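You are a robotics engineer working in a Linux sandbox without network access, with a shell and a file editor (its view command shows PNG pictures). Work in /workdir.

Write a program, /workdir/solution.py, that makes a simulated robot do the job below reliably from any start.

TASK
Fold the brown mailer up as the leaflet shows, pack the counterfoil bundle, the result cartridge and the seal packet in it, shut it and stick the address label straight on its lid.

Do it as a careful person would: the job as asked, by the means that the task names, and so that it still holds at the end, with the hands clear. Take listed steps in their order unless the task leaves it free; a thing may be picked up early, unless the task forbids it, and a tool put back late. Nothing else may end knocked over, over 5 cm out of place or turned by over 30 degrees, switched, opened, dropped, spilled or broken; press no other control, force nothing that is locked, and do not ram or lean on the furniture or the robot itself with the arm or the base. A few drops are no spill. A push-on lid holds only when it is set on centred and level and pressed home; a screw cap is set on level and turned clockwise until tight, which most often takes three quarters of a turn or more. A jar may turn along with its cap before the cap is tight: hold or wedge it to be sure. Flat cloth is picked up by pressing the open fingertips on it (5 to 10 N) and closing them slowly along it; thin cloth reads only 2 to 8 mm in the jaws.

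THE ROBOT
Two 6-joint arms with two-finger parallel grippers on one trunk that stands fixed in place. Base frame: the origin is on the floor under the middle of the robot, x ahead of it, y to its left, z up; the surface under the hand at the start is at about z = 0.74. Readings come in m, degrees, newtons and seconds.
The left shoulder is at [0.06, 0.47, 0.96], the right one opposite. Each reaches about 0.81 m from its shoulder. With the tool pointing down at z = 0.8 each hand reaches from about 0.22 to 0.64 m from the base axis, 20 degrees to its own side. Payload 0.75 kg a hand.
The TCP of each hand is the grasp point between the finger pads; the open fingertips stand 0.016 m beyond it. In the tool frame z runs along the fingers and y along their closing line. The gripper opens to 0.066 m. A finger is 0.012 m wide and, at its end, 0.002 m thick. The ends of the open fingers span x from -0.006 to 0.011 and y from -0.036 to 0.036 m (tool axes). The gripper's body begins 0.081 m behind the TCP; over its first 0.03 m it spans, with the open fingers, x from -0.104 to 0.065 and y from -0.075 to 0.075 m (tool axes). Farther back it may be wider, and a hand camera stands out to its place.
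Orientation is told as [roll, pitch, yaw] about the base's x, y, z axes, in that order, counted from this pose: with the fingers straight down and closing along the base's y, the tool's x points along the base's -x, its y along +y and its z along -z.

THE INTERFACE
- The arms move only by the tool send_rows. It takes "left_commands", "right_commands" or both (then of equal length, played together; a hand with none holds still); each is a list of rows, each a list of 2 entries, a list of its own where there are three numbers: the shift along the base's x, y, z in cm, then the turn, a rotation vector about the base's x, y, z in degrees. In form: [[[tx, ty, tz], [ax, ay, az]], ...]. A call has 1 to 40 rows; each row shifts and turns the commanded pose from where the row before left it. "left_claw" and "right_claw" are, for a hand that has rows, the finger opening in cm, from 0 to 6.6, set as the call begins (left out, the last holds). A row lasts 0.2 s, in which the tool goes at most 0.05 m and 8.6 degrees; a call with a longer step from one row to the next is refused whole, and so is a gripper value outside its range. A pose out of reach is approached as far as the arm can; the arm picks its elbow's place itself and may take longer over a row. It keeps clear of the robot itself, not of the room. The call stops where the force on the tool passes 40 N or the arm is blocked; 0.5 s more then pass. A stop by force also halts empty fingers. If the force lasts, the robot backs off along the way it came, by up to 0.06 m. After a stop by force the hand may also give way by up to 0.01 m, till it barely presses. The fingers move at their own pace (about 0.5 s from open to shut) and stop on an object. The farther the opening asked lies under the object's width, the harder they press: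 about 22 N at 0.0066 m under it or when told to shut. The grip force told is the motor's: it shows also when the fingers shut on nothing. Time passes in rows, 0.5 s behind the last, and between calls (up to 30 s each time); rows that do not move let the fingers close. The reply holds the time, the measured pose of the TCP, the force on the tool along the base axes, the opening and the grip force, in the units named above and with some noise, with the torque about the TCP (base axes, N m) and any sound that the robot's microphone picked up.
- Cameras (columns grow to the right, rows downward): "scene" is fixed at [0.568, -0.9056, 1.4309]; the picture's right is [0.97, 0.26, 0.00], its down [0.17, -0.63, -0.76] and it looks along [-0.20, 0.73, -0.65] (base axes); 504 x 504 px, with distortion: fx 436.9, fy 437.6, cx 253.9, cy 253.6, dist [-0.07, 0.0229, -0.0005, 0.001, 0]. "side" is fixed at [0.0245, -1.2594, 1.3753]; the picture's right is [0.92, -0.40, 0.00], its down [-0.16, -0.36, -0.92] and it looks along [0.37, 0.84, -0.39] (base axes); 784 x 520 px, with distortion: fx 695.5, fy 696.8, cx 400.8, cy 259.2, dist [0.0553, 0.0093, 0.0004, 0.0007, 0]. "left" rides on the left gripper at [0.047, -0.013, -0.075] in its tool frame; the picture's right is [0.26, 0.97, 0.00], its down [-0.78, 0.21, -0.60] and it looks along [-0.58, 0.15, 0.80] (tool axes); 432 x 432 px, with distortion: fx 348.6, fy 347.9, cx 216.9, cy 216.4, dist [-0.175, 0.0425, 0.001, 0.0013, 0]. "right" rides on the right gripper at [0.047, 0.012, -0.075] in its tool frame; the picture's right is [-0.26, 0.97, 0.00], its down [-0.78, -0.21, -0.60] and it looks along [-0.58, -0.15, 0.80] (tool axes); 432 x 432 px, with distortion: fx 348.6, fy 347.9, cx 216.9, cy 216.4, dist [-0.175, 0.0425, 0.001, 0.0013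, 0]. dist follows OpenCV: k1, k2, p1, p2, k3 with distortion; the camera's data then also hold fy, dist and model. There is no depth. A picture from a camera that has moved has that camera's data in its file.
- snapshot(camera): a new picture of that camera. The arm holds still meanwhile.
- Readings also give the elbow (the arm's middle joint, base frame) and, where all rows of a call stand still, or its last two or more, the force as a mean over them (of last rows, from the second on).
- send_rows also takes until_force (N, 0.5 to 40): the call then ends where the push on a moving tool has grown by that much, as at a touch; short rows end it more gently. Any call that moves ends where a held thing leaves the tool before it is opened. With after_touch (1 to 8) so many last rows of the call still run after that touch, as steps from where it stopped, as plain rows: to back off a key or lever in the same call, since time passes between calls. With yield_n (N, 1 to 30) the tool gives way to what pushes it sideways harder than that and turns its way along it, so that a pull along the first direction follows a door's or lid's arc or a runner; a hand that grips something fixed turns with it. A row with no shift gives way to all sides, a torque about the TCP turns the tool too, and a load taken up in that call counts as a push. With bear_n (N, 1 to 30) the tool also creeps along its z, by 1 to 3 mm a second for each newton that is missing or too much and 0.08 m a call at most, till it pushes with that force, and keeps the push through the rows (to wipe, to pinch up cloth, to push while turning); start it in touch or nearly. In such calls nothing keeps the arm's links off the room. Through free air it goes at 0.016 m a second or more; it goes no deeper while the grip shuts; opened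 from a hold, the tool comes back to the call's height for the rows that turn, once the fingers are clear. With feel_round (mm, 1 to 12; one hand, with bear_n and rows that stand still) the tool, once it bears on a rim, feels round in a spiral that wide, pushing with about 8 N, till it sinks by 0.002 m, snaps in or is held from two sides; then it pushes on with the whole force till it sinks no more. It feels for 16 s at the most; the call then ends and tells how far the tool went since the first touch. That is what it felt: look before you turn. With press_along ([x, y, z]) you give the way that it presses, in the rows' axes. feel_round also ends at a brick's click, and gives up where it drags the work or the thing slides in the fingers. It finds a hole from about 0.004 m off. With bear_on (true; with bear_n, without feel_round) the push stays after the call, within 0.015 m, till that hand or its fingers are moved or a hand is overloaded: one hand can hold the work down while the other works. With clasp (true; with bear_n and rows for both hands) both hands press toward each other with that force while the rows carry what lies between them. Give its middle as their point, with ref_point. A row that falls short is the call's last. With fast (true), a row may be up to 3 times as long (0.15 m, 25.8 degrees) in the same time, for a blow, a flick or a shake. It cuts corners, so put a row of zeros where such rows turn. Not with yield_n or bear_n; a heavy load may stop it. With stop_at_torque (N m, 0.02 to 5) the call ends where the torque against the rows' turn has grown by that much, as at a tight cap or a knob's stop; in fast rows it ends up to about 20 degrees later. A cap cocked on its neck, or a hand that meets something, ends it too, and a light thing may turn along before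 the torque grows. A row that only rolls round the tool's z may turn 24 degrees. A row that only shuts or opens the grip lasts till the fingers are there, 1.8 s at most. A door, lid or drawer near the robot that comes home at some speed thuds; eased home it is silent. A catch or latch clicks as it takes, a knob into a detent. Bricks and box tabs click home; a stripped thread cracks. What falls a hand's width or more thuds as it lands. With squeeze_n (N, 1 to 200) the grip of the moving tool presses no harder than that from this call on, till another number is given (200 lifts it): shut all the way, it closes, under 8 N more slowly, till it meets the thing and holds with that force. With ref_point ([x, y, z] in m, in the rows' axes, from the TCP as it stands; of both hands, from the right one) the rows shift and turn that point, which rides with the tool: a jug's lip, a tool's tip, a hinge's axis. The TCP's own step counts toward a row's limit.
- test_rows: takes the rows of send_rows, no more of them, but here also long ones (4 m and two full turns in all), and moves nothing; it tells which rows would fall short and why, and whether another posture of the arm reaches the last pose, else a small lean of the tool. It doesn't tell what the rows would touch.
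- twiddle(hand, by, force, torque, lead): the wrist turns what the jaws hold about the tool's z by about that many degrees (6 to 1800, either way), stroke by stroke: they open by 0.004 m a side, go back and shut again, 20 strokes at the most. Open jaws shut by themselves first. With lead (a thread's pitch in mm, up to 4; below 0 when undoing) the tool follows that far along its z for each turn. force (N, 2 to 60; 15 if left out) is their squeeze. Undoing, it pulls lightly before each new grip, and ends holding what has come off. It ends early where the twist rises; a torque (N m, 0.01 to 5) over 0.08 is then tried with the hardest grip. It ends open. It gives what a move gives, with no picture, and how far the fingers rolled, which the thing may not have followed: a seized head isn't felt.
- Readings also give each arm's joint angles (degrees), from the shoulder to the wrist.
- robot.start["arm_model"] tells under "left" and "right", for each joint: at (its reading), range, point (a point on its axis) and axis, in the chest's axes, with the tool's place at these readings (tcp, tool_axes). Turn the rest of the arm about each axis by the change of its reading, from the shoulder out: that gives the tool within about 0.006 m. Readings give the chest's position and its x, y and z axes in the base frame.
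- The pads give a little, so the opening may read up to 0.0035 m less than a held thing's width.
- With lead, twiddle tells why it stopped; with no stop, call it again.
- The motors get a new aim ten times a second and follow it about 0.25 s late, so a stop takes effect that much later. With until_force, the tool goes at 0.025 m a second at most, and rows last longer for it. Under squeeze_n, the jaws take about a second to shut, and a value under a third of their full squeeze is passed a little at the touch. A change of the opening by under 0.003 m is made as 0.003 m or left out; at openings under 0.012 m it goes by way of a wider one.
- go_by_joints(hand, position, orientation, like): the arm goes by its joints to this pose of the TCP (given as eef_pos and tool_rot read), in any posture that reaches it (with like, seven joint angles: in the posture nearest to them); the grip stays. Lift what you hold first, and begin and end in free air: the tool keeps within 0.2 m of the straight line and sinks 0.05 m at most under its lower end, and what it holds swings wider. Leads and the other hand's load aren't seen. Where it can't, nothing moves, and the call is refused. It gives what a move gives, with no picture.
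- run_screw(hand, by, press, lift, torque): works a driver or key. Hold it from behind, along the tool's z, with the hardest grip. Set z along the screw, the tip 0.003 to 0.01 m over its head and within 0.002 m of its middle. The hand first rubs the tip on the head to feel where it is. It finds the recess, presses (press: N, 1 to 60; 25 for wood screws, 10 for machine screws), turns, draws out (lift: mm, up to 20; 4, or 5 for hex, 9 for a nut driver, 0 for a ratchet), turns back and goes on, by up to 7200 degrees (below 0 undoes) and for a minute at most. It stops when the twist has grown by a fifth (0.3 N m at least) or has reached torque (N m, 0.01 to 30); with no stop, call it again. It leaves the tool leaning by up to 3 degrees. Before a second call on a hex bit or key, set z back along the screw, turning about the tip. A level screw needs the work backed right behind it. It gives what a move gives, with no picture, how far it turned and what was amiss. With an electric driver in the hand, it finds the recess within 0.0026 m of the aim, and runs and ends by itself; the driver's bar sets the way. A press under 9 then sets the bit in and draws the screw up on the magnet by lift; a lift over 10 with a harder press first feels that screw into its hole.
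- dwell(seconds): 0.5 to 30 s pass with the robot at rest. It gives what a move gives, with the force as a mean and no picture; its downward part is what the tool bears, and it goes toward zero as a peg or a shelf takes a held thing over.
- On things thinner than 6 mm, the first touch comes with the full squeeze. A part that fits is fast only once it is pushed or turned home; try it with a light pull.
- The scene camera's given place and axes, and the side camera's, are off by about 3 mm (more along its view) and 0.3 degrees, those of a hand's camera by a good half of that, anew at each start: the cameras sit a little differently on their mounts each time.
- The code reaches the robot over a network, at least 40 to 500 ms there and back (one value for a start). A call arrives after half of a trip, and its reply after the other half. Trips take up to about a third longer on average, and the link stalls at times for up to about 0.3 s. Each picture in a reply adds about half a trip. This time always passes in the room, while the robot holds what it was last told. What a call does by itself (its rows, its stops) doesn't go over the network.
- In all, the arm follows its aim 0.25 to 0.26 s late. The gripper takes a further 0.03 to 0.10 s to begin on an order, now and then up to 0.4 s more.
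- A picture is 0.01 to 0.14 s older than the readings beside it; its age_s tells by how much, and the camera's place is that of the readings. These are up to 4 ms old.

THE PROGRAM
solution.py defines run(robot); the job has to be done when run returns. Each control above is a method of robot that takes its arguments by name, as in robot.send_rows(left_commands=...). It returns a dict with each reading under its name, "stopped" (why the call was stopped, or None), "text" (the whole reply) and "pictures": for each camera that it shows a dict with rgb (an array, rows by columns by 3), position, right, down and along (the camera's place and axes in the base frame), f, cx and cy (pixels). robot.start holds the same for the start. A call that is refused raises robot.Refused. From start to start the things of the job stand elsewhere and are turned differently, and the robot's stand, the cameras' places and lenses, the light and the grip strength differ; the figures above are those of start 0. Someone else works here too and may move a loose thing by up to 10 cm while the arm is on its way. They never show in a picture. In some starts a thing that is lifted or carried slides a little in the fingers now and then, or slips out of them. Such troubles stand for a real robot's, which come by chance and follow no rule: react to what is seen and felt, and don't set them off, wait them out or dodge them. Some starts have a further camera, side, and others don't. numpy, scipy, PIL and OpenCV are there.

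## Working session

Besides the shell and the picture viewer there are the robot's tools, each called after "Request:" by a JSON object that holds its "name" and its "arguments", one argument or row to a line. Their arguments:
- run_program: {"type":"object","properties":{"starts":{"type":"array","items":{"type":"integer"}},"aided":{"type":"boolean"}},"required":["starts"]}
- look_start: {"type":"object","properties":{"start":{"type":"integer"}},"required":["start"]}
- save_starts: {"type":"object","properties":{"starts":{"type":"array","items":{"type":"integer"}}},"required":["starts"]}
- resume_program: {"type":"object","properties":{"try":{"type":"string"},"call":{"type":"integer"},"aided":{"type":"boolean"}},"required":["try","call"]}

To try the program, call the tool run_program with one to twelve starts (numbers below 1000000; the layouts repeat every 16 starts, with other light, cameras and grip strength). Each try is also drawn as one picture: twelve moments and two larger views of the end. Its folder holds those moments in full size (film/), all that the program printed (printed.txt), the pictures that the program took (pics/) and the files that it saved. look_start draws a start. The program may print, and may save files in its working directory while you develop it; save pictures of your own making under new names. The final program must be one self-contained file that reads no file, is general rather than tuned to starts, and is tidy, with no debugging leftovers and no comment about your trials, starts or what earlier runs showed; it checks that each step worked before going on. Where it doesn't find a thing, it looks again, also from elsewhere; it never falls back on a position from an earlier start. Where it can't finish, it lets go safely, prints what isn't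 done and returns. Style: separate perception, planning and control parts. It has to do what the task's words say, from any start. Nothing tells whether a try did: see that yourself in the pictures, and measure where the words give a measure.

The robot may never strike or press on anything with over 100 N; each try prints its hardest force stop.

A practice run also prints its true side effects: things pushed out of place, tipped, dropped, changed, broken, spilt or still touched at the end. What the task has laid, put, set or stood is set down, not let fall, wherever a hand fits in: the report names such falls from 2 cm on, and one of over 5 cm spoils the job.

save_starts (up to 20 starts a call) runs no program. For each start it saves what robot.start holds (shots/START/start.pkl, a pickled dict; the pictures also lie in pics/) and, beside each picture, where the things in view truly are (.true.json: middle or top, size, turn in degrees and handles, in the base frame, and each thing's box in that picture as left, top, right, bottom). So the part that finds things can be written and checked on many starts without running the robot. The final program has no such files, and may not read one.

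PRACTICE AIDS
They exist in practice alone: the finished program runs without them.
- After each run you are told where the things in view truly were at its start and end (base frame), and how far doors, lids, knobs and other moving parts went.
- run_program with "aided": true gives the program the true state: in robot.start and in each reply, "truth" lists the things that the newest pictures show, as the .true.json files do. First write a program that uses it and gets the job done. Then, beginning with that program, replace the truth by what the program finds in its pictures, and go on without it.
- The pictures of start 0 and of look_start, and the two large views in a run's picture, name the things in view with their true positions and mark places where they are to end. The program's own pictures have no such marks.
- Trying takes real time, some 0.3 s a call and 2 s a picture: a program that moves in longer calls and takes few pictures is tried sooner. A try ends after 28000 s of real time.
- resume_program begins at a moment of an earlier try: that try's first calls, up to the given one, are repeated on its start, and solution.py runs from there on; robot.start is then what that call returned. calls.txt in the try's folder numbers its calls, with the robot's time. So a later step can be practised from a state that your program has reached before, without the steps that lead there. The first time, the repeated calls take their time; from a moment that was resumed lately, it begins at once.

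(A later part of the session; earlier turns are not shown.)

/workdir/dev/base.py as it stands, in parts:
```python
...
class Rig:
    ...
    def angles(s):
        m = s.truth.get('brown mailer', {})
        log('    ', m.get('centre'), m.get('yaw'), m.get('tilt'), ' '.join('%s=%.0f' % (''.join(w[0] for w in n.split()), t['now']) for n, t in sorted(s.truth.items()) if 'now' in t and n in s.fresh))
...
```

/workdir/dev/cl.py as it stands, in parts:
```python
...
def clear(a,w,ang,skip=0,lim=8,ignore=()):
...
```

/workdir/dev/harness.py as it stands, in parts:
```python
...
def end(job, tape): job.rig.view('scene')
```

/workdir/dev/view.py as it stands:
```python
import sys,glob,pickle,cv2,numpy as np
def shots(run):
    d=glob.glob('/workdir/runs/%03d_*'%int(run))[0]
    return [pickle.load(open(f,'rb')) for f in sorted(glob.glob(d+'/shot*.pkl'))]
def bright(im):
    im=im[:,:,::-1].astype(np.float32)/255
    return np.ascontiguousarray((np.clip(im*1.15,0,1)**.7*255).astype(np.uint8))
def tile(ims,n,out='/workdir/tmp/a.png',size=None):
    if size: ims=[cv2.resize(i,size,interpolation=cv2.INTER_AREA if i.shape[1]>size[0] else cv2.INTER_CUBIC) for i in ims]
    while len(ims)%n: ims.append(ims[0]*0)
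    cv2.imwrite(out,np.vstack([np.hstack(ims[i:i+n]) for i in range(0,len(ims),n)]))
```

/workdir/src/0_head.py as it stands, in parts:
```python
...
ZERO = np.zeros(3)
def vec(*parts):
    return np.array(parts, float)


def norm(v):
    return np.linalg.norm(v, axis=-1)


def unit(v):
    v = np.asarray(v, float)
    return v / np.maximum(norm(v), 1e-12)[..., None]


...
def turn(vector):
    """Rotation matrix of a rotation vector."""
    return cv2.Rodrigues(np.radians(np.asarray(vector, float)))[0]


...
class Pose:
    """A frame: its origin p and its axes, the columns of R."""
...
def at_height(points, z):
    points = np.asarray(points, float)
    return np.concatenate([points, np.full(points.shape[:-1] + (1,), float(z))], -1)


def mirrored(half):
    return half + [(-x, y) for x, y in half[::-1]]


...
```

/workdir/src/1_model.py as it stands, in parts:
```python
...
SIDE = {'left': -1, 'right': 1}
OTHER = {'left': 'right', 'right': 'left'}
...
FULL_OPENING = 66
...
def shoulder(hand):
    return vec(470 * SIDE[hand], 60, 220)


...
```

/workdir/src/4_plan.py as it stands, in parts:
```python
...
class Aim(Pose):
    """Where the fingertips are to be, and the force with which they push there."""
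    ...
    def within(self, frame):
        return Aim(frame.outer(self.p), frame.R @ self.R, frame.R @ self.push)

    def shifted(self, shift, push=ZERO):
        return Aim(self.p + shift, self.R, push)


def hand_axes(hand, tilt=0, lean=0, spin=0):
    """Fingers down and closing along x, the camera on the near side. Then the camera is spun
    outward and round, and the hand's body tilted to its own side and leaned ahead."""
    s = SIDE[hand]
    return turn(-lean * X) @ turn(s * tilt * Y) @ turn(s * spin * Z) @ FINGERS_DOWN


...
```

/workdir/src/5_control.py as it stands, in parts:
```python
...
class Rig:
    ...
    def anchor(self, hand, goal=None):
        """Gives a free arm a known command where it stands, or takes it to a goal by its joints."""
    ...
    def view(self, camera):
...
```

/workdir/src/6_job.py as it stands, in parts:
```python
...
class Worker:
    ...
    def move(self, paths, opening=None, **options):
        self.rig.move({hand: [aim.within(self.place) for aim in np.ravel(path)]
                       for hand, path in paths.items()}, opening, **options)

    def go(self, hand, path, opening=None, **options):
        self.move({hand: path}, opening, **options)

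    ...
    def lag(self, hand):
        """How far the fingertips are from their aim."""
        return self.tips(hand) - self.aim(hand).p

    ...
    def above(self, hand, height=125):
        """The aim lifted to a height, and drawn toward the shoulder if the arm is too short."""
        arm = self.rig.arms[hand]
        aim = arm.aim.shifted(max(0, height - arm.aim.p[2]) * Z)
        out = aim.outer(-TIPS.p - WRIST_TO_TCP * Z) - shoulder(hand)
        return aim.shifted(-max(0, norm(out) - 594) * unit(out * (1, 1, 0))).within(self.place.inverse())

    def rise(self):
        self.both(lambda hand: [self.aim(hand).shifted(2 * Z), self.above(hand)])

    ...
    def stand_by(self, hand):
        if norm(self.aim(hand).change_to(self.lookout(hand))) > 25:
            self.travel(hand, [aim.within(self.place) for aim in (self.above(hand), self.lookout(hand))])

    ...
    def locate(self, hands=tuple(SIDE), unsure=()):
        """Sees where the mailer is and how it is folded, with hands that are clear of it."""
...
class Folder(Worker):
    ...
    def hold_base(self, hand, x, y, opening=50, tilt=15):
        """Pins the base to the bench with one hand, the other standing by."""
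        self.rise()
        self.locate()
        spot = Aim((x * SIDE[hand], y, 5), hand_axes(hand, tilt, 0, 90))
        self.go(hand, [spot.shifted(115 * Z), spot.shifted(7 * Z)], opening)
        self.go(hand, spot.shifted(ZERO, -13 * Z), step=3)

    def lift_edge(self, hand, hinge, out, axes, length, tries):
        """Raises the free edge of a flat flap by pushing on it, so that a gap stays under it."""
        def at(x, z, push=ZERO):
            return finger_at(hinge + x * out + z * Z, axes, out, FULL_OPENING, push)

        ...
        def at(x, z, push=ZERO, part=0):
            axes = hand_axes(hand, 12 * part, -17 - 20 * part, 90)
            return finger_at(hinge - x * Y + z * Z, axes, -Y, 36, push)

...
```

```bash
cd /workdir && ./lg 064_start13 30 100 a | cut -c1-150; ./lg 064_start0 55 101 a | cut -c1-150
```

```text
31 travel |R -215,-199,132 e0,0,0 F5,-2,-1 w66 | 
   .. fit_label [-2.8, 2.0, np.float64(-4.0)]
shift [-2.  -5.7  0. ] [16] blank 22,414,133 things ['-382,275,41', '-280,560,52', '-368,438,-74'] label 287,515,36 route ['15,403,100', '7,391,66', '
== set_out at call 32
33 rise |L 189,192,125 e0,1,0 F0,-1,-3 w66 |R -212,-204,130 e-1,1,-2 F-1,0,2 w66 | box=22,414,133
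34 locate |L 190,192,122 e0,1,-1 F0,-1,2 w66 |R -178,-202,121 e-1,0,-1 F-5,2,0 w66 | 
36  SEE ag0.94 err -0.7,-0.1,-0.3 
37 slide_to |L 49,82,14 e-1,2,0 F0,-1,2 w12 |R -35,-89,14 e-1,0,0 F1,0,2 w12 | 
38 slide_to |L 49,83,5 e-1,3,1 F0,9,18 w13 |R -37,-89,5 e-3,0,1 F-9,1,14 w11 | 
39 slide_to |L 50,85,5 e-12,-2,1 F-6,9,12 w11 |R -68,-61,5 e3,-8,1 F7,0,1 w11 | box=31,423,114
40 rise |L 60,89,125 e1,2,0 F1,-1,-3 w12 |R -73,-57,125 e-1,-1,0 F1,-1,-3 w12 | box=29,424,113
41 locate |L 106,255,123 e1,1,1 F4,-5,-1 w66 |R -105,-242,123 e-1,-2,1 F6,0,-2 w66 | 
43  SEE ag0.92 err -0.3,-0.8,0.5 
44 slide_to |L 34,89,14 e-2,1,0 F1,-1,3 w12 |R -20,-93,14 e-3,2,0 F2,1,3 w12 | 
45 slide_to |L 33,90,5 e-2,2,1 F-2,8,15 w13 |R -22,-94,5 e-5,1,1 F-4,-2,14 w12 | 
46 slide_to |L 34,93,6 e-9,-4,2 F-5,3,9 w11 |R -43,-83,5 e4,-9,1 F7,0,2 w12 | box=23,416,109
47 rise |L 43,98,125 e1,2,0 F0,0,-4 w12 |R -45,-78,125 e-1,0,0 F0,1,-4 w12 | box=21,414,108
48 locate |L 98,243,122 e0,2,0 F6,-6,-2 w66 |R -69,-272,123 e-1,-2,0 F7,0,-2 w66 | 
50  SEE ag0.98 err -0.3,-0.3,0.1 
51 slide_to |L 31,91,13 e-1,2,-1 F-1,1,2 w12 |R -15,-94,15 e-2,1,1 F1,0,2 w12 | 
52 slide_to |L 32,91,5 e0,2,1 F-2,6,15 w12 |R -17,-95,5 e-4,0,1 F-3,-2,18 w12 | 
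53 slide_to |L 31,92,5 e-7,-4,1 F-5,4,10 w11 |R -33,-89,5 e4,-8,1 F8,0,1 w12 | box=21,412,107
54 rise |L 40,97,126 e1,2,1 F0,0,-4 w12 |R -37,-82,125 e-1,-1,0 F1,0,-4 w12 | 
55 locate |L 89,255,123 e1,2,1 F4,-5,-1 w66 |R -70,-262,123 e-1,-2,0 F7,1,-2 w66 | 
57  SEE ag0.95 err -0.1,0.2,-0.3 
58 slide_to |L 31,91,14 e-1,0,0 F0,-1,2 w12 |R -13,-94,14 e-1,1,0 F1,0,1 w12 | 
59 slide_to |L 29,91,5 e-2,2,1 F-2,5,14 w12 |R -16,-95,4 e-3,0,0 F-6,-2,16 w12 | 
60 slide_to |L 29,92,5 e-8,-4,1 F-6,6,11 w11 |R -29,-91,5 e5,-8,1 F7,1,1 w12 | 
61 rise |L 38,97,126 e2,1,1 F2,-1,-3 w12 |R -34,-85,126 e0,-2,1 F0,0,-3 w12 | 
62 locate |L 82,257,123 e0,2,1 F5,-5,-1 w66 |R -67,-263,123 e-1,-2,1 F7,1,-2 w66 | 
64  SEE ag0.94 err -0.8,-0.0,-0.3 
65 rise |L 82,257,126 e0,2,1 F0,-1,-3 w66 |R -67,-264,125 e-1,-3,0 F-1,0,-4 w66 | 
66 locate |L 82,257,123 e1,1,1 F2,-2,2 w66 |R -67,-262,121 e0,-2,-1 F1,0,4 w66 | 
68  SEE ag0.94 err -0.8,0.0,-0.3 
69 slide_to |L 2,96,13 e-1,1,-1 F1,-1,2 w12 |R 13,-95,12 e-2,-1,-2 F-3,-1,2 w12 | 
70 slide_to |L 0,97,6 e-4,2,2 F-4,9,17 w12 |R 12,-95,5 e-3,-1,1 F-4,-2,13 w12 | 
71 slide_to |L 2,99,5 e-11,-8,1 F-10,6,12 w11 |R -55,-79,5 e6,-6,1 F6,3,1 w12 | box=27,425,90
72 rise |L 12,106,125 e1,2,0 F1,-2,-4 w12 |R -63,-76,124 e-1,-1,-1 F0,0,-3 w12 | box=25,426,90
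73 locate |L -6,275,124 e0,2,1 F6,-4,-2 w66 |R -7,-265,123 e-1,-1,1 F6,3,-2 w66 | 
75  SEE ag0.90 err 0.1,-0.6,-0.4 
76 slide_to |L -11,95,13 e-2,1,-1 F1,-1,2 w12 |R 27,-91,13 e-2,0,-1 F1,0,1 w12 | 
77 slide_to |L -12,96,5 e-3,1,1 F-4,4,14 w12 |R 26,-93,5 e-3,-1,1 F-3,-3,18 w12 | 
78 slide_to |L -15,98,6 e-8,-10,2 F-7,1,10 w11 |R -24,-91,6 e8,-6,2 F7,2,2 w12 | box=20,417,84
79 rise |L -7,110,125 e1,3,0 F1,0,-4 w12 |R -33,-89,125 e-1,-1,0 F0,0,-3 w12 | box=18,418,84
80 locate |L -11,262,123 e0,1,0 F6,-3,-1 w66 |R 46,-275,123 e0,-2,1 F5,3,-2 w66 | 
82  SEE ag0.92 err -0.6,-0.4,-0.3 
83 slide_to |L -16,95,13 e-1,1,-1 F1,0,2 w12 |R 32,-90,14 e-1,0,0 F1,2,3 w12 | 
84 slide_to |L -17,96,6 e-2,2,2 F-4,5,15 w12 |R 31,-92,5 e-2,-2,1 F-5,-5,14 w12 | 
85 slide_to |L -20,97,6 e-7,-8,2 F-7,2,11 w11 |R -10,-94,6 e7,-5,2 F5,5,2 w12 | box=17,413,81
86 rise |L -11,107,125 e2,2,0 F1,-1,-2 w12 |R -18,-91,124 e-1,-1,-1 F0,1,-4 w12 | 
87 locate |L -29,266,122 e0,1,0 F7,-3,-2 w66 |R 55,-268,123 e0,-2,1 F5,4,-2 w66 | 
89  SEE ag0.93 err 0.4,-0.3,-0.1 
90 slide_to |L -18,94,13 e-1,0,-1 F1,-1,2 w12 |R 36,-89,13 e-1,-1,-1 F0,-1,2 w12 | 
91 slide_to |L -20,95,6 e-3,1,2 F-7,6,17 w12 |R 34,-90,5 e-3,-2,1 F-2,-4,13 w12 | 
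92 slide_to |L -22,95,6 e-6,-8,2 F-4,1,10 w12 |R -1,-96,5 e7,-5,1 F5,5,0 w12 | box=15,410,79
93 rise |L -15,104,125 e1,2,0 F1,-1,-3 w12 |R -10,-93,124 e-1,-2,-1 F0,0,-4 w12 | 
94 locate |L -39,266,123 e0,3,0 F8,-3,-1 w66 |R 63,-265,123 e0,-1,1 F3,3,-2 w66 | 
96  SEE ag0.96 err 0.4,-0.9,-0.4 
97 slide_to |L -19,93,14 e-1,0,0 F0,-1,2 w12 |R 35,-88,14 e-3,1,0 F0,1,2 w12 | 
98 slide_to |L -21,94,5 e-3,1,1 F-5,6,16 w12 |R 34,-89,5 e-4,-1,1 F-2,-3,17 w12 | 
99 slide_to |L -24,94,6 e-5,-7,2 F-6,2,10 w11 |R 5,-96,5 e7,-5,1 F6,4,2 w12 | box=14,408,77
100 rise |L -19,102,125 e0,2,0 F1,0,-4 w12 |R -2,-93,125 e0,-1,0 F0,0,-5 w12 | 
55 put_down |L -389,-33,1 e-2,-2,-2 F0,0,2 w44 | cb=-216,552,10,180,0
56 release |L -389,-33,1 e-2,-2,-2 F0,1,2 w52 | cb=-216,552,8,180,0
57 release |L -389,-32,86 e-2,-1,1 F0,3,-3 w52 | 
== set_out at call 57
58 rise |L -389,-30,125 e-2,1,0 F0,3,-3 w52 |R 160,83,126 e-1,-2,1 F0,0,-3 w66 | 
59 locate |L -324,-144,121 e2,-2,-1 F1,8,-2 w66 |R 159,84,122 e-2,-1,0 F-1,0,2 w66 | 
61  SEE ag0.91 err 0.4,1.1,-0.3 
62 slide_to |L -92,-19,16 e1,1,2 F-4,-9,2 w12 |R 85,39,13 e-2,-2,-1 F-2,0,2 w12 | 
63 slide_to |L -93,-19,7 e0,1,3 F-5,-9,12 w11 |R 87,38,5 e0,-2,1 F4,-1,16 w12 | 
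64 slide_to |L -106,-35,7 e1,1,3 F5,5,2 w11 |R 83,39,5 e11,12,1 F8,-3,12 w12 | box=72,410,-12
65 rise |L -107,-34,122 e-2,0,-3 F1,0,-3 w12 |R 76,28,124 e2,0,-1 F0,0,-3 w12 | box=70,409,-12
66 locate |L -278,-44,123 e-2,-1,1 F2,7,-2 w66 |R 251,70,124 e1,1,1 F-3,5,-1 w66 | 
68  SEE ag0.93 err 0.1,1.2,0.0 
69 rise |L -278,-43,126 e-2,0,1 F1,1,-4 w66 |R 251,68,125 e2,0,0 F0,-1,-4 w66 | 
70 locate |L -277,-48,122 e-2,1,0 F2,5,-3 w66 |R 252,64,123 e1,1,0 F-3,6,-2 w66 | 
72  SEE ag0.93 err -0.3,1.1,0.1 
73 slide_to |L -96,0,14 e0,-1,0 F1,0,2 w12 |R 93,19,14 e0,-2,0 F0,2,2 w12 | 
74 slide_to |L -96,-2,5 e-1,-3,1 F-5,-6,15 w13 |R 95,18,5 e2,-3,1 F7,-4,19 w12 | 
75 slide_to |L -106,-12,6 e0,-1,2 F5,6,1 w12 |R 94,19,5 e10,7,1 F9,-5,10 w12 | box=5,411,0
76 rise |L -106,-10,123 e-1,1,-2 F1,2,-4 w12 |R 85,10,126 e0,-2,1 F0,-1,-4 w12 | 
77 locate |L -214,6,123 e-1,-2,0 F4,6,-3 w66 |R 325,10,124 e1,2,1 F-2,6,-2 w66 | 
79  SEE ag0.88 err 1.2,1.0,0.3 
80 slide_to |L -96,9,13 e-2,-2,-1 F-1,-1,1 w12 |R 96,10,15 e0,-1,1 F0,1,2 w12 | 
81 slide_to |L -97,8,5 e-3,-3,1 F-6,-5,14 w13 |R 98,8,5 e2,-3,1 F4,-4,15 w13 | 
82 slide_to |L -99,8,5 e-1,3,1 F5,7,0 w12 |R 98,6,5 e6,5,1 F-2,6,1 w12 | box=0,405,1
83 rise |L -96,6,126 e1,-1,1 F1,1,-3 w12 |R 96,2,127 e2,-1,2 F1,0,-4 w12 | box=-1,403,1
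84 locate |L -264,23,122 e-2,1,0 F2,5,-1 w66 |R 277,13,124 e2,1,1 F-2,5,-2 w66 | 
86  SEE ag0.90 err 1.2,1.4,-0.5 
87 look_round |L -91,-52,123 e0,-1,-2 F-4,-4,0 w66 |R 94,-53,125 e2,0,0 F6,-5,0 w66 | 
90 look_round |L -143,-98,137 e-1,1,0 F3,3,-3 w66 |R 143,-100,135 e1,1,-1 F-3,6,-2 w66 | 
93 look_round |L -115,-34,147 e-2,1,0 F-4,-6,0 w66 |R 116,-36,145 e1,1,-2 F6,-8,0 w66 | 
96 look_round |L -172,-42,126 e-2,1,1 F7,6,-2 w66 |R 172,-45,127 e0,1,2 F-6,5,-1 w66 | 
99 look_round |L -164,136,133 e0,-2,-2 F-3,-5,1 w66 |R 171,135,132 e2,-1,-3 F3,-7,0 w66 | 
== fold_front at call 101
```

```bash
cd /workdir
./ed 4b <<'E'
FRONT_SPOTS = vec(*mirrored([(45, -122)]))
=====
FRONT_SPOTS = vec(*mirrored([(45, -122)]))
SLIDE_SPOTS = at_height(mirrored([(0, 165), (95, 165), (110, 85), (150, 15), (108, -82), (45, -95)]), 0)
E
./ed 6 <<'E'
        def press(hand, part, height, force=0):
.....
        for _ in range(6):
            self.rise()
            self.locate()
=====
        def press(hand, part, height, force=0):
            midway = turn((start.yaw + twist / 2) * Z)
            spots = (vec((-68, 0, 63), (68, 0, 63)) if self.locked else SLIDE_SPOTS) @ midway.T
            spot = spots[np.argmax(SIDE[hand] * spots[:, 0] - .7 * abs(spots[:, 1] - 10))]
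            far = max(norm((end.p + spot - shoulder(hand))[:2]) for end in (start, goal))
            axes = hand_axes(hand, np.interp(far, (570, 660), (10, 36)))
            frame = Pose(start.p + part * (goal.p - start.p), turn((part - .5) * twist * Z))
            return Aim(spot + height * Z, axes, -force * Z).within(frame)

        def pull(hand, part):
            aim = press(hand, part, 4)
            return aim.shifted(ZERO, 5 * unit(press(hand, part + .01, 4).p - aim.p) - 9 * Z)

        for _ in range(6):
            self.rise()
            self.locate()
#####
            self.rig.move({hand: press(hand, 0, 4, 5) for hand in SIDE}, step=4)
            self.rig.move({hand: [pull(hand, part) for part in (.25, .5, .75, 1)] for hand in SIDE},
                          step=8, twist=4)
=====
            self.rig.move({hand: press(hand, 0, 4, 9) for hand in SIDE}, step=4)
            self.rig.move({hand: [pull(hand, part) for part in (.02, .25, .5, .75, 1)] for hand in SIDE},
                          step=8, twist=4)
            self.rig.move({hand: press(hand, 1, 12) for hand in SIDE})
#####
        spot = Aim((x * SIDE[hand], y, 5), hand_axes(hand, tilt, 0, 90))
=====
        spot = Aim((x * SIDE[hand], y, 5), hand_axes(hand, tilt, 0, -90))
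#####
        self.hold_base(OTHER[hand], 0, 58, 60)
        self.lift_edge(hand, hinge, -Y, hand_axes(hand, 0, -16, 90), 65, ((22, 28), (23, 34)))
        self.go(hand, [at(76, 20), at(74, 1)], 36)
=====
        self.hold_base(OTHER[hand], 20, 58, 60, 20)
        if self.angles['front wall'] < 8:
            self.lift_edge(hand, hinge, -Y, hand_axes(hand, 0, -16, 90), 65, ((22, 28), (23, 34)))
        else:
            self.go(hand, at(110, 100), 36)
        self.go(hand, [at(76, 20), at(74, 1)], 36)
#####
        self.locate(unsure=['front wall'])
=====
        self.locate(unsure=['front wall', 'left front ear', 'right front ear'])
#####
            views += [self.rig.view(hand) for hand in hands]
=====
            for hand in hands:
                if norm(self.lag(hand)) > 6:
                    self.rig.anchor(hand, self.rig.arms[hand].aim)
            views += [self.rig.view(hand) for hand in hands]
E
./build x4; for k in 3 0 8 13; do python3 dev/mock.py 3 $k 16; done
```

```text
mock 473 calls 922 s ['0,402,0', '0,368,0']
  hands seat_tab<fold_right 16 258 rail rail row 3
  hands seat_tab<fold_left 11 290 rail rail row 3
mock 473 calls 922 s ['0,402,0', '0,368,0']
  hands raise_back<fold_back 11 221 rail rail row 3
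  hands seat_tab<fold_right 11 258 rail rail row 3
  hands let_go<fold_left 7 273 rail rail row 9
  hands roll_side<fold_left 12 288 rail rail row 1
  hands seat_tab<fold_left 0 290 rail rail row 2
mock 473 calls 929 s ['0,402,0', '0,368,0']
  hands raise_back<fold_back 5 221 rail rail row 3
  hands seat_tab<fold_right 10 258 rail rail row 3
  hands hold_wall<fold_left 14 270 rail rail row 8
  hands let_go<fold_left 2 273 rail rail row 9
  hands roll_side<fold_left 9 288 rail rail row 1
  hands seat_tab<fold_left 0 289 rail rail row 1
mock 473 calls 922 s ['0,402,0', '0,368,0']
  hands lift_edge<raise_front 15 87 f+3 cam row 6
  hands bend_ear<fold_back_ear 15 130 f-3 cam row 8
  hands raise_back<fold_back 6 221 rail rail row 3
  hands seat_tab<fold_right 3 258 rail rail row 3
  hands hold_wall<fold_left 10 270 rail rail row 8
  hands let_go<fold_left 2 273 rail rail row 9
  hands roll_side<fold_left 9 288 rail rail row 1
  hands seat_tab<fold_left 0 289 rail rail row 1
```

```bash
cd /workdir && ./ed 0 <<'E'
from copy import copy
=====
from contextlib import suppress
from copy import copy
E
./ed 9 <<'E'
        """Lets go with both hands and lifts them clear."""
.....
            self.rig.anchor(hand)

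    def survey(self):
=====
        """Lets go with both hands and lifts them clear, as far as they are free to move."""
        for hand, arm in self.rig.arms.items():
            with suppress(Failure):
                self.go(hand, self.aim(hand).shifted(ZERO), min(FULL_OPENING, arm.opening + 14), squeeze_n=200)
        for hand in SIDE:
            aim = self.aim(hand)
            with suppress(Failure):
                if aim.p[2] < 135:
                    self.go(hand, aim.shifted(-(90 if aim.R[2, 2] > -.4 else 20) * aim.R[:, 2]), step=15)
        for hand in (*SIDE, *SIDE):
            with suppress(Failure):
                self.go(hand, self.above(hand), step=15)
                self.rig.anchor(hand)
                self.stand_by(hand)

    def survey(self):
E
./build x4; python3 dev/mock.py 13 13 5
```

```text
mock 514 calls 985 s ['12,410,100', '0,400,66', '0,401,33', '0,402,0', '0,372,0']
  hands seat_tab<fold_right 3 295 rail rail row 3
  hands let_go<fold_left 2 310 rail rail row 9
  hands seat_tab<fold_left 0 326 rail rail row 1
```

Request:
{"name": "run_program", "arguments": {
  "starts": [3,0,8,13],
  "aided": true
}}

```text
start 3: the program ran to its end; ended at 635 s after 310 calls; force stops 0; side effects: returns box right side is still touched; returns box right inner is still touched; returns box left side is still touched; returns box left inner is still touched; picture: runs/067_start3/film.png
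truly, at the start (base frame, m): brown mailer middle [0.337, -0.001, 0.741], turned -89.0 degrees; counterfoil bundle middle [0.413, 0.277, 0.748], turned 15.0 degrees; brown mailer inside top [0.341, -0.001, 0.743], turned -89.0 degrees; result cartridge middle [0.472, 0.382, 0.748], turned -10.0 degrees; seal packet middle [0.528, 0.241, 0.748], turned 38.0 degrees; address label middle [0.43, -0.353, 0.815], turned -99.0 degrees; brown mailer left inner wall middle [0.334, 0.191, 0.741], turned to -0.0 degrees (shut 90.0, open 0.0); brown mailer right front ear middle [0.255, -0.11, 0.741], turned to -0.0 degrees (shut 90.0, open 0.0); brown mailer front wall middle [0.253, -0.002, 0.741], turned to -0.0 degrees (shut 90.0, open 0.0); brown mailer right outer wall middle [0.338, -0.122, 0.741], turned to -0.0 degrees (shut 90.0, open 0.0); brown mailer left wall top middle [0.335, 0.156, 0.741], turned to -0.0 degrees (shut 90.0, open 0.0); brown mailer right wall top middle [0.338, -0.158, 0.741], turned to -0.0 degrees (shut 90.0, open 0.0); brown mailer right inner wall middle [0.339, -0.193, 0.741], turned to -0.0 degrees (shut 90.0, open 0.0); brown mailer right back ear middle [0.42, -0.108, 0.741], turned to 0.0 degrees (shut 90.0, open 0.0); brown mailer left outer wall middle [0.335, 0.12, 0.741], turned to -0.0 degrees (shut 90.0, open 0.0); brown mailer left back ear middle [0.418, 0.107, 0.741], turned to 0.0 degrees (shut 90.0, open 0.0)
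truly, at the end (base frame, m): brown mailer middle [0.377, 0.011, 0.742], turned -90.0 degrees; counterfoil bundle middle [0.414, 0.305, 0.748], turned 165.0 degrees; brown mailer inside top [0.381, 0.011, 0.743], turned -90.0 degrees; result cartridge middle [0.472, 0.382, 0.748], turned -10.0 degrees; seal packet middle [0.528, 0.241, 0.748], turned 38.0 degrees; address label middle [0.43, -0.353, 0.815], turned -99.0 degrees; brown mailer right wall top middle [0.377, -0.074, 0.806], turned to 94.0 degrees (shut 90.0, open 0.0); brown mailer left inner wall middle [0.377, 0.079, 0.776], turned to 57.0 degrees (shut 90.0, open 0.0); brown mailer left outer wall middle [0.378, 0.099, 0.774], turned to 90.4 degrees (shut 90.0, open 0.0); brown mailer left front ear middle [0.348, 0.096, 0.773], turned to 90.0 degrees (shut 90.0, open 0.0); brown mailer left wall top middle [0.378, 0.095, 0.806], turned to 99.4 degrees (shut 90.0, open 0.0); brown mailer right inner wall middle [0.377, -0.071, 0.774], turned to 86.4 degrees (shut 90.0, open 0.0); brown mailer right outer wall middle [0.377, -0.078, 0.774], turned to 90.3 degrees (shut 90.0, open 0.0); brown mailer right back ear middle [0.406, -0.075, 0.773], turned to 89.8 degrees (shut 90.0, open 0.0); brown mailer left back ear middle [0.407, 0.095, 0.773], turned to 90.0 degrees (shut 90.0, open 0.0); brown mailer right front ear middle [0.347, -0.074, 0.773], turned to 89.8 degrees (shut 90.0, open 0.0)
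truly, parts that move: brown mailer left inner wall turns from 90 (shut) to 0 (open) degrees: -0 at the start, -0 to 57 on the way, 57 at the end; brown mailer right front ear turns from 90 (shut) to 0 (open) degrees: -0 at the start, -27.9 to 172 on the way, 89.8 at the end; brown mailer front wall turns from 90 (shut) to 0 (open) degrees: -0 at the start, -0 to 146.8 on the way, 88.6 at the end; brown mailer right outer wall turns from 90 (shut) to 0 (open) degrees: -0 at the start, -0 to 90.4 on the way, 90.3 at the end; brown mailer left wall top turns from 90 (shut) to 0 (open) degrees: -0 at the start, -0.1 to 99.6 on the way, 99.4 at the end; brown mailer right wall top turns from 90 (shut) to 0 (open) degrees: -0 at the start, -0.1 to 99.4 on the way, 94 at the end; brown mailer right inner wall turns from 90 (shut) to 0 (open) degrees: -0 at the start, -0 to 111 on the way, 86.4 at the end; brown mailer right back ear turns from 90 (shut) to 0 (open) degrees: 0 at the start, 0 to 172 on the way, 89.8 at the end

start 0: the program ran to its end; ended at 121 s after 70 calls; force stops 0; side effects: none; picture: runs/067_start0/film.png
truly, at the start (base frame, m): brown mailer middle [0.419, -0.15, 0.741], turned -115.0 degrees; counterfoil bundle middle [0.543, 0.123, 0.748], turned 85.0 degrees; brown mailer inside top [0.422, -0.152, 0.743], turned -115.0 degrees; result cartridge middle [0.469, 0.241, 0.748], turned 87.0 degrees; seal packet middle [0.573, 0.299, 0.748], turned -179.0 degrees; address label middle [0.398, -0.409, 0.815], turned -85.0 degrees; brown mailer right outer wall middle [0.367, -0.259, 0.741], turned to -0.0 degrees (shut 90.0, open 0.0); brown mailer right front ear middle [0.298, -0.212, 0.741], turned to -0.0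 degrees (shut 90.0, open 0.0); brown mailer front wall middle [0.343, -0.114, 0.741], turned to 0.0 degrees (shut 90.0, open 0.0); brown mailer right wall top middle [0.352, -0.292, 0.741], turned to -0.0 degrees (shut 90.0, open 0.0); brown mailer right back ear middle [0.447, -0.282, 0.741], turned to 0.0 degrees (shut 90.0, open 0.0); brown mailer right inner wall middle [0.337, -0.323, 0.741], turned to -0.0 degrees (shut 90.0, open 0.0); brown mailer back wall middle [0.495, -0.186, 0.741], turned to -0.0 degrees (shut 90.0, open 0.0); label feeder middle [0.443, -0.405, 0.777], turned -85.0 degrees; brown mailer left front ear middle [0.39, -0.017, 0.741], turned to -0.0 degrees (shut 90.0, open 0.0); brown mailer left outer wall middle [0.47, -0.04, 0.741], turned to -0.0 degrees (shut 90.0, open 0.0)
truly, at the end (base frame, m): brown mailer middle [0.419, -0.15, 0.741], turned -115.0 degrees; counterfoil bundle middle [0.552, 0.214, 0.748], turned 90.0 degrees; brown mailer inside top [0.422, -0.152, 0.743], turned -115.0 degrees; result cartridge middle [0.396, 0.299, 0.748], turned -180.0 degrees; seal packet middle [0.573, 0.299, 0.748], turned -179.0 degrees; address label middle [0.398, -0.409, 0.815], turned -85.0 degrees; label feeder middle [0.443, -0.405, 0.777], turned -85.0 degrees; brown mailer right back ear middle [0.447, -0.282, 0.741], turned to 0.0 degrees (shut 90.0, open 0.0); brown mailer right wall top middle [0.352, -0.292, 0.741], turned to -0.0 degrees (shut 90.0, open 0.0); brown mailer right inner wall middle [0.337, -0.323, 0.741], turned to -0.0 degrees (shut 90.0, open 0.0); brown mailer right outer wall middle [0.367, -0.259, 0.741], turned to -0.0 degrees (shut 90.0, open 0.0); brown mailer right lid wing middle [0.526, -0.312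, 0.741], turned to 0.0 degrees (shut 90.0, open 0.0); brown mailer back wall middle [0.495, -0.186, 0.741], turned to -0.0 degrees (shut 90.0, open 0.0); brown mailer right front ear middle [0.298, -0.212, 0.741], turned to -0.0 degrees (shut 90.0, open 0.0); brown mailer lid middle [0.569, -0.221, 0.741], turned to -0.0 degrees (shut 90.0, open 0.0); brown mailer left inner wall middle [0.501, 0.024, 0.741], turned to -0.0 degrees (shut 90.0, open 0.0)
truly, parts that move: brown mailer right outer wall turns from 90 (shut) to 0 (open) degrees: -0 at the start, -0 to -0 on the way, -0 at the end; brown mailer right front ear turns from 90 (shut) to 0 (open) degrees: -0 at the start, -0 to -0 on the way, -0 at the end; brown mailer front wall turns from 90 (shut) to 0 (open) degrees: 0 at the start, 0 to 0 on the way, 0 at the end; brown mailer right wall top turns from 90 (shut) to 0 (open) degrees: -0 at the start, -0 to -0 on the way, -0 at the end; brown mailer right back ear turns from 90 (shut) to 0 (open) degrees: 0 at the start, 0 to 0 on the way, 0 at the end; brown mailer right inner wall turns from 90 (shut) to 0 (open) degrees: -0 at the start, -0 to -0 on the way, -0 at the end; brown mailer back wall turns from 90 (shut) to 0 (open) degrees: -0 at the start, -0 to -0 on the way, -0 at the end; brown mailer left front ear turns from 90 (shut) to 0 (open) degrees: -0 at the start, -0 to -0 on the way, -0 at the end

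start 8: the program ran to its end; ended at 690 s after 334 calls; force stops 1, the hardest at 40 N; side effects: none; picture: runs/067_start8/film.png
truly, at the start (base frame, m): brown mailer middle [0.336, -0.104, 0.741], turned -92.0 degrees; counterfoil bundle middle [0.583, 0.135, 0.748], turned 47.0 degrees; brown mailer inside top [0.34, -0.104, 0.743], turned -92.0 degrees; result cartridge middle [0.342, 0.187, 0.748], turned -136.0 degrees; seal packet middle [0.476, 0.134, 0.748], turned 42.0 degrees; address label middle [0.341, -0.48, 0.815], turned -67.0 degrees; brown mailer right back ear middle [0.414, -0.215, 0.741], turned to 0.0 degrees (shut 90.0, open 0.0); brown mailer right outer wall middle [0.331, -0.225, 0.741], turned to -0.0 degrees (shut 90.0, open 0.0); brown mailer back wall middle [0.42, -0.107, 0.741], turned to -0.0 degrees (shut 90.0, open 0.0); brown mailer right wall top middle [0.329, -0.261, 0.741], turned to -0.0 degrees (shut 90.0, open 0.0); brown mailer right inner wall middle [0.328, -0.296, 0.741], turned to -0.0 degrees (shut 90.0, open 0.0); brown mailer right front ear middle [0.249, -0.208, 0.741], turned to -0.0 degrees (shut 90.0, open 0.0); brown mailer right lid wing middle [0.498, -0.212, 0.741], turned to 0.0 degrees (shut 90.0, open 0.0); brown mailer front wall middle [0.252, -0.1, 0.741], turned to 0.0 degrees (shut 90.0, open 0.0); brown mailer lid middle [0.502, -0.111, 0.741], turned to -0.0 degrees (shut 90.0, open 0.0); brown mailer left back ear middle [0.423, 0.0, 0.741], turned to 0.0 degrees (shut 90.0, open 0.0)
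truly, at the end (base frame, m): brown mailer middle [0.367, 0.036, 0.742], turned -80.0 degrees; counterfoil bundle middle [0.618, 0.179, 0.748], turned -14.0 degrees; brown mailer inside top [0.371, 0.036, 0.743], turned -80.0 degrees; result cartridge middle [0.254, 0.228, 0.748], turned -92.0 degrees; seal packet middle [0.515, 0.221, 0.748], turned 167.0 degrees; address label middle [0.341, -0.48, 0.815], turned -67.0 degrees; brown mailer right inner wall middle [0.397, -0.141, 0.791], turned to 11.4 degrees (shut 90.0, open 0.0); brown mailer left inner wall middle [0.335, 0.225, 0.742], turned to 0.5 degrees (shut 90.0, open 0.0); brown mailer right wall top middle [0.392, -0.113, 0.77], turned to 2.3 degrees (shut 90.0, open 0.0); brown mailer left wall top middle [0.341, 0.19, 0.742], turned to 0.3 degrees (shut 90.0, open 0.0); brown mailer left outer wall middle [0.347, 0.155, 0.742], turned to 0.3 degrees (shut 90.0, open 0.0); brown mailer right outer wall middle [0.387, -0.081, 0.755], turned to 24.2 degrees (shut 90.0, open 0.0); brown mailer left back ear middle [0.434, 0.134, 0.764], turned to 88.9 degrees (shut 90.0, open 0.0); brown mailer right front ear middle [0.354, -0.053, 0.771], turned to 90.4 degrees (shut 90.0, open 0.0); brown mailer left front ear middle [0.326, 0.111, 0.771], turned to 99.6 degrees (shut 90.0, open 0.0); brown mailer left lid wing middle [0.514, 0.163, 0.742], turned to 0.3 degrees (shut 90.0, open 0.0)
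truly, parts that move: brown mailer right back ear turns from 90 (shut) to 0 (open) degrees: 0 at the start, 0 to 172 on the way, 88.1 at the end; brown mailer right outer wall turns from 90 (shut) to 0 (open) degrees: -0 at the start, -0 to 60.7 on the way, 24.2 at the end; brown mailer back wall turns from 90 (shut) to 0 (open) degrees: -0 at the start, -0 to 8.4 on the way, -0 at the end; brown mailer right wall top turns from 90 (shut) to 0 (open) degrees: -0 at the start, -0.2 to 15.4 on the way, 2.3 at the end; brown mailer right inner wall turns from 90 (shut) to 0 (open) degrees: -0 at the start, -0 to 30.4 on the way, 11.4 at the end; brown mailer right front ear turns from 90 (shut) to 0 (open) degrees: -0 at the start, -60.7 to 172 on the way, 90.4 at the end; brown mailer right lid wing turns from 90 (shut) to 0 (open) degrees: 0 at the start, 0 to 1.2 on the way, 1.2 at the end; brown mailer front wall turns from 90 (shut) to 0 (open) degrees: 0 at the start, -0.1 to 155.6 on the way, 92.7 at the end

start 13: the program ran to its end; ended at 960 s after 484 calls; force stops 0; side effects: returns label is still touched; picture: runs/067_start13/film.png
truly, at the start (base frame, m): brown mailer middle [0.42, -0.024, 0.741], turned 43.0 degrees; counterfoil bundle middle [0.442, 0.366, 0.748], turned -74.0 degrees; brown mailer inside top [0.418, -0.021, 0.743], turned 43.0 degrees; result cartridge middle [0.28, 0.377, 0.748], turned 41.0 degrees; seal packet middle [0.563, 0.278, 0.748], turned -127.0 degrees; address label middle [0.52, -0.289, 0.815], turned -53.0 degrees; brown mailer left wall top middle [0.305, -0.13, 0.741], turned to -0.0 degrees (shut 90.0, open 0.0); brown mailer left back ear middle [0.285, -0.036, 0.741], turned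 to 0.0 degrees (shut 90.0, open 0.0); brown mailer left outer wall middle [0.332, -0.106, 0.741], turned to -0.0 degrees (shut 90.0, open 0.0); brown mailer right lid wing middle [0.382, 0.167, 0.741], turned to 0.0 degrees (shut 90.0, open 0.0); brown mailer left inner wall middle [0.28, -0.154, 0.741], turned to -0.0 degrees (shut 90.0, open 0.0); brown mailer left lid wing middle [0.234, 0.03, 0.741], turned to 0.0 degrees (shut 90.0, open 0.0); brown mailer left front ear middle [0.398, -0.158, 0.741], turned to -0.0 degrees (shut 90.0, open 0.0); brown mailer back wall middle [0.363, 0.038, 0.741], turned to -0.0 degrees (shut 90.0, open 0.0); brown mailer right back ear middle [0.443, 0.11, 0.741], turned to 0.0 degrees (shut 90.0, open 0.0); brown mailer tuck flap middle [0.254, 0.156, 0.741], turned to -0.0 degrees (shut 90.0, open 0.0)
truly, at the end (base frame, m): brown mailer middle [0.392, 0.006, 0.741], turned -90.0 degrees; counterfoil bundle middle [0.397, 0.004, 0.768], turned -179.0 degrees; brown mailer inside top [0.396, 0.006, 0.743], turned -90.0 degrees; result cartridge middle [0.395, 0.032, 0.751], turned 179.0 degrees; seal packet middle [0.394, -0.021, 0.751], turned 0.0 degrees; address label middle [0.497, -0.306, 0.907], turned -53.0 degrees; label feeder middle [0.556, -0.261, 0.777], turned -53.0 degrees; brown mailer left wall top middle [0.392, 0.091, 0.806], turned to 93.9 degrees (shut 90.0, open 0.0); brown mailer left outer wall middle [0.392, 0.094, 0.774], turned to 89.6 degrees (shut 90.0, open 0.0); brown mailer left front ear middle [0.363, 0.091, 0.773], turned to 89.4 degrees (shut 90.0, open 0.0); brown mailer left inner wall middle [0.392, 0.087, 0.774], turned to 85.4 degrees (shut 90.0, open 0.0); brown mailer left back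 ear middle [0.42, 0.091, 0.772], turned to 89.5 degrees (shut 90.0, open 0.0); brown mailer left lid wing middle [0.394, 0.079, 0.781], turned to 99.4 degrees (shut 90.0, open 0.0); brown mailer lid middle [0.392, 0.006, 0.804], turned to 91.5 degrees (shut 90.0, open 0.0); corner post middle [0.417, -0.576, 0.805], turned -81.0 degrees; brown mailer right wall top middle [0.392, -0.079, 0.806], turned to 93.0 degrees (shut 90.0, open 0.0)
truly, parts that move: brown mailer left wall top turns from 90 (shut) to 0 (open) degrees: -0 at the start, -0.2 to 99.6 on the way, 93.9 at the end; brown mailer left back ear turns from 90 (shut) to 0 (open) degrees: 0 at the start, 0 to 172 on the way, 89.5 at the end; brown mailer left outer wall turns from 90 (shut) to 0 (open) degrees: -0 at the start, -0.1 to 90.4 on the way, 89.6 at the end; brown mailer right lid wing turns from 90 (shut) to 0 (open) degrees: 0 at the start, 0 to 172 on the way, 103.2 at the end; brown mailer left inner wall turns from 90 (shut) to 0 (open) degrees: -0 at the start, -0 to 109 on the way, 85.4 at the end; brown mailer left lid wing turns from 90 (shut) to 0 (open) degrees: 0 at the start, 0 to 172 on the way, 99.4 at the end; brown mailer left front ear turns from 90 (shut) to 0 (open) degrees: -0 at the start, -28 to 172 on the way, 89.4 at the end; brown mailer back wall turns from 90 (shut) to 0 (open) degrees: -0 at the start, -0 to 91.2 on the way, 91.2 at the end
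```

```bash
cd /workdir; for s in 0 3 8 13; do echo "--- $s"; grep -e EXC -e '!!' runs/067_start$s/log.txt | cut -c1-260; done; echo; ./lg 067_start0 57 70 a | cut -c1-140; ./lg 067_start3 288 310 | cut -c1-150
```

```text
--- 0
EXC Failure('the left hand cannot reach [ 19. 493. 125.]') [('f', 2053), ('set_out', 1908), ('slide_to', 1284), ('move', 1110), ('plan_rows', 1094), ('<genexpr>', 1094), ('rows_needed', 1024), ('way_to', 1020), ('reach', 1012)]
--- 3
   !! ['heard: click']
   !! ['stopped in row 1 (left hand): the held thing left the tool; the commanded pose is now the measured one']
EXC Stopped('stopped in row 1 (left hand): the held thing left the tool; the commanded pose is now the measured one') [('f', 2053), ('fold_left', 1937), ('roll_side', 1497), ('go', 1161), ('move', 1157), ('move', 1120)]
--- 8
   !! ['stopped in row 5 (left hand): the force on the tool passed its limit at 40 N (the readings are from after the ']
   !! ['stopped in row 5 (left hand): the held thing left the tool; the commanded pose is now the measured one']
   !! ['stopped in row 8 (left hand): the held thing left the tool; the commanded pose is now the measured one']
EXC Failure('"fold front ear" did not work in 3 tries') [('f', 2053), ('fold_ears', 1919), ('insist', 1860)]
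--- 13
   !! ['heard: click']
   !! ['heard: click']
EXC Refused('it found no way there; nothing moved') [('f', 2053), ('address', 1955), ('insist', 1856), ('stick_label', 1840), ('lay_label', 1793), ('travel', 1171), ('anchor', 1082), ('call', 2010), ('call', 68), ('_answer', 54)]

57 travel |L -308,-2,29 e-2,1,-5 F1,4,1 w66 | 
   .. find_thing ('counte', '-124,541,85')
59 take |L -301,-2,2 e-1,-1,-2 F0,2,1 w66 | 
60 take |L -301,-2,0 e-1,-2,-4 F1,6,9 w44 | 
61 put_down |L -385,-31,32 e-4,-2,0 F1,12,-4 w44 | cb=-212,553,41,180,0
   .. slide_in_grip -6.0
63 put_down |L -387,-32,3 e0,-1,0 F0,2,1 w44 | cb=-214,552,11,180,0
64 release |L -387,-32,2 e0,-1,-1 F0,0,2 w52 | cb=-214,552,8,180,0
65 release |L -388,-31,85 e-2,0,0 F0,2,-2 w52 | 
== set_out at call 65
66 rise |L -388,-32,124 e-2,-1,-1 F0,2,-4 w52 |R 159,83,126 e-2,-1,1 F-1,1,-3 w66 | 
67 locate |L -327,-145,121 e0,-2,-1 F0,7,-1 w66 |R 160,84,121 e-1,0,-1 F-2,0,3 w66 | 
69  SEE ag0.91 err 0.4,0.8,-0.3 
EXC Failure('the left hand cannot reach [ 19. 493. 125.]') [('f', 2053), ('set_out', 1908), ('slide_to', 1284), ('move', 1110), ('plan_rows'
289  SEE ag0.87 err -0.2,1.2,-0.2 row~90 rwt~94 riw~86
294 let_go |L -84,22,44 e-4,-6,-3 F-2,-2,-1 w2 | box=-10,377,-1
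295 let_go |L -84,23,44 e-4,-5,-2 F0,0,-3 w26 | lbe=89 low=24
296 let_go |L -170,-33,131 e-1,0,1 F5,5,-2 w26 | fw=89
298  SEE ag0.89 err 3.1,-0.3,0.2 bw~89
299 roll_side |L -212,-17,46 e-1,-1,0 F-4,-5,4 w15 | lwt=13
300 roll_side |L -78,-10,114 e-2,0,-2 F-4,-3,1 w15 | liw=8 low=88 lwt=19
301 roll_side |L -77,-10,99 e-1,1,0 F-1,0,4 w16 | liw=10 low=90 lwt=22
302 roll_side |L -71,-10,87 e0,1,3 F-3,-3,4 w45 | liw=15 lwt=38
303 roll_side |L -67,-10,77 e-1,2,2 F-5,-3,4 w54 | lwt=50
304 roll_side |L -64,-9,62 e-2,4,4 F-6,-2,6 w61 | lwt=67
305 roll_side |L -64,-7,50 e-3,3,2 F-4,-3,4 w58 | lwt=84
306 roll_side |L -65,-6,40 e-3,3,1 F-5,-2,4 w52 | lwt=99
307 roll_side |L -69,-5,32 e-3,4,1 F-6,-4,5 w43 | liw=31
308 roll_side |L -74,-5,30 e-2,5,2 F-6,-2,3 w33 | liw=45 box=-8,378,0
309 roll_side |L -77,-7,26 e-1,3,1 F-1,0,1 w26 | liw=57
   !! ['stopped in row 1 (left hand): the held thing left the tool; the commanded pose is now the measured one']
EXC Stopped('stopped in row 1 (left hand): the held thing left the tool; the commanded pose is now the measured one') [('f', 2053), ('fold_left', 1937
```

```bash
cd /workdir && cat dev/lib.py | head -40; grep -n -e '^==' -e '!!' runs/067_start8/log.txt | cut -c1-50; grep -B7 -A9 'passed its limit' runs/067_start8/log.txt | cut -c1-150
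```

```text
import glob,pickle,sys,json,time
exec(''.join(open(f).read() for f in sorted(glob.glob('/workdir/src/*.py'))))
exec(open('/workdir/dev/view.py').read())
np.set_printoptions(precision=2,suppress=True,linewidth=200)
def q_of(r,h): return joint_angles(h,ROBOT*Pose(1000*np.array(r[h+'_eef_pos']),Rotation.from_euler('xyz',r[h+'_tool_rot'],degrees=True).as_matrix()@np.diag([-1.,1,-1])))
def old_views(d):
    S=[pickle.load(open(f,'rb')) for f in sorted(glob.glob(d+'/shot*.pkl'))]; V=[]
    for s in S:
        v=View(s['cam'],s,q_of(s['r'],s['cam']) if s['cam'] in SIDE else None); v.tag=s['tag']; v.truth=s['truth']; v.raw=s['rgb']; v.r=s['r']; V.append(v)
    return V
def true_pose(t): return Pose.flat(-1000*t['centre'][1],1000*t['centre'][0],t['yaw']+90)
def set_tint(v,w):
    if np.ndim(w): v.bench_tint=w
    else: v.bench_tint=np.median(v.tint[v.lit&(abs(v.warmth-w)<.03)],0)
def run_dir(run): return glob.glob('/workdir/runs/%s*'%run)[0]
def tape_of(run):
    f=open(run_dir(run)+'/tape.pkl','rb'); T={}
    while True:
        try: r=pickle.load(f); T.update([r if isinstance(r,tuple) else (len(T),r)])
        except EOFError: return T
def views_of(run,only=None):
    T=tape_of(run); V=[]
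    for f in sorted(glob.glob(run_dir(run)+'/view*.pkl')):
        d=pickle.load(open(f,'rb'))
        if only and d['n'] not in only: continue
        p=T[d['n']]['pictures'][d['camera']]; v=View(d['camera'],p,d['q']); v.raw=np.asarray(p['rgb']); v.d=d; v.n=d['n']; v.pose=Pose(*d['pose']); set_tint(v,d['warmth']); V.append(v)
    return V
def true_state(v):
    T=v.d['truth']; P=true_pose(T['brown mailer']); ang={n:t['now'] for n,t in T.items() if 'now' in t}
    for n in sorted(T,key=lambda n:n in v.d['fresh']):
        t=T[n]
        if n.endswith(' ear'):
            k=n.split()[1]+' wall'
            if k in v.d['fresh']: continue
            u=(ROBOT.R@t['axis'])@P.R; u*=np.sign(u[2]+1e-9); a=angle_of(u[1]*(1 if k[0]=='b' else -1),u[2])%180; ang[k]=a if a<175 else a-180
    return Pose(v.d['shift'])*P,ang
def draw_model(im,v,place,ang,col=(0,255,0)):
    F=panel_poses(ang)
    for n,p in PANELS.items():
        o=np.array(p.outline,float); pts=np.vstack([np.linspace(a,b,8) for a,b in zip(o,np.roll(o,-1,0))])
1:== make_room at call 0
66:== set_out at call 85
82:== fold_front at call 112
131:== fold_ears at call 166
212:   !! ['stopped in row 5 (left hand): the forc
242:   !! ['stopped in row 5 (left hand): the held
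271:   !! ['stopped in row 8 (left hand): the held
244 fold_front_ |L -84,-52,27 e-4,0,-1 F-5,-3,1 w66 | lfe=106
245 fold_front_ |L -73,-42,27 e-4,0,-1 F-6,-4,2 w36 | fw=87 lfe=124
246 fold_front_ |L -65,-45,26 e-4,1,-2 F-5,-3,2 w23 | fw=90 lfe=146 box=-1,382,0
247 fold_front_ |L -64,-49,26 e-6,3,-2 F-11,-4,6 w5 | fw=92 lfe=172
248 fold_front_ |L -58,-41,28 e-1,1,0 F-4,-3,2 w66 | fw=90 lfe=108
249 fold_front_ |L -54,-36,46 e-2,3,-9 F17,10,-15 w41 | bw=7 fw=78 lfe=116 box=-9,374,4 tilt=7
250 fold_front_ |L -47,-38,63 e-5,-6,-62 F4,0,-2 w39 | lfe=123 box=-19,367,5 tilt=11
   !! ['stopped in row 5 (left hand): the force on the tool passed its limit at 40 N (the readings are from after the ']
251 withdraw |L -47,-39,63 e-2,4,0 F0,0,1 w53 | bw=0 fw=81 lfe=91 box=-20,371,4 tilt=0
252 withdraw |R 36,39,16 e1,1,0 F-2,3,0 w64 | 
253 withdraw |L -54,-37,79 e-4,4,-3 F7,4,-4 w53 | 
254 withdraw |R 44,39,31 e3,1,-4 F-6,6,-4 w64 | 
255 withdraw |L -53,-38,122 e-4,3,-3 F0,1,-3 w53 | 
257 travel |L -54,-37,125 e-1,1,0 F5,3,-1 w53 | 
258 travel |L -249,35,126 e-1,-1,4 F4,4,-1 w53 | 
259 withdraw |R 45,38,122 e4,0,-3 F0,0,-4 w64 | 
261 travel |R 46,39,126 e1,0,1 F-2,2,-3 w64 | 
```

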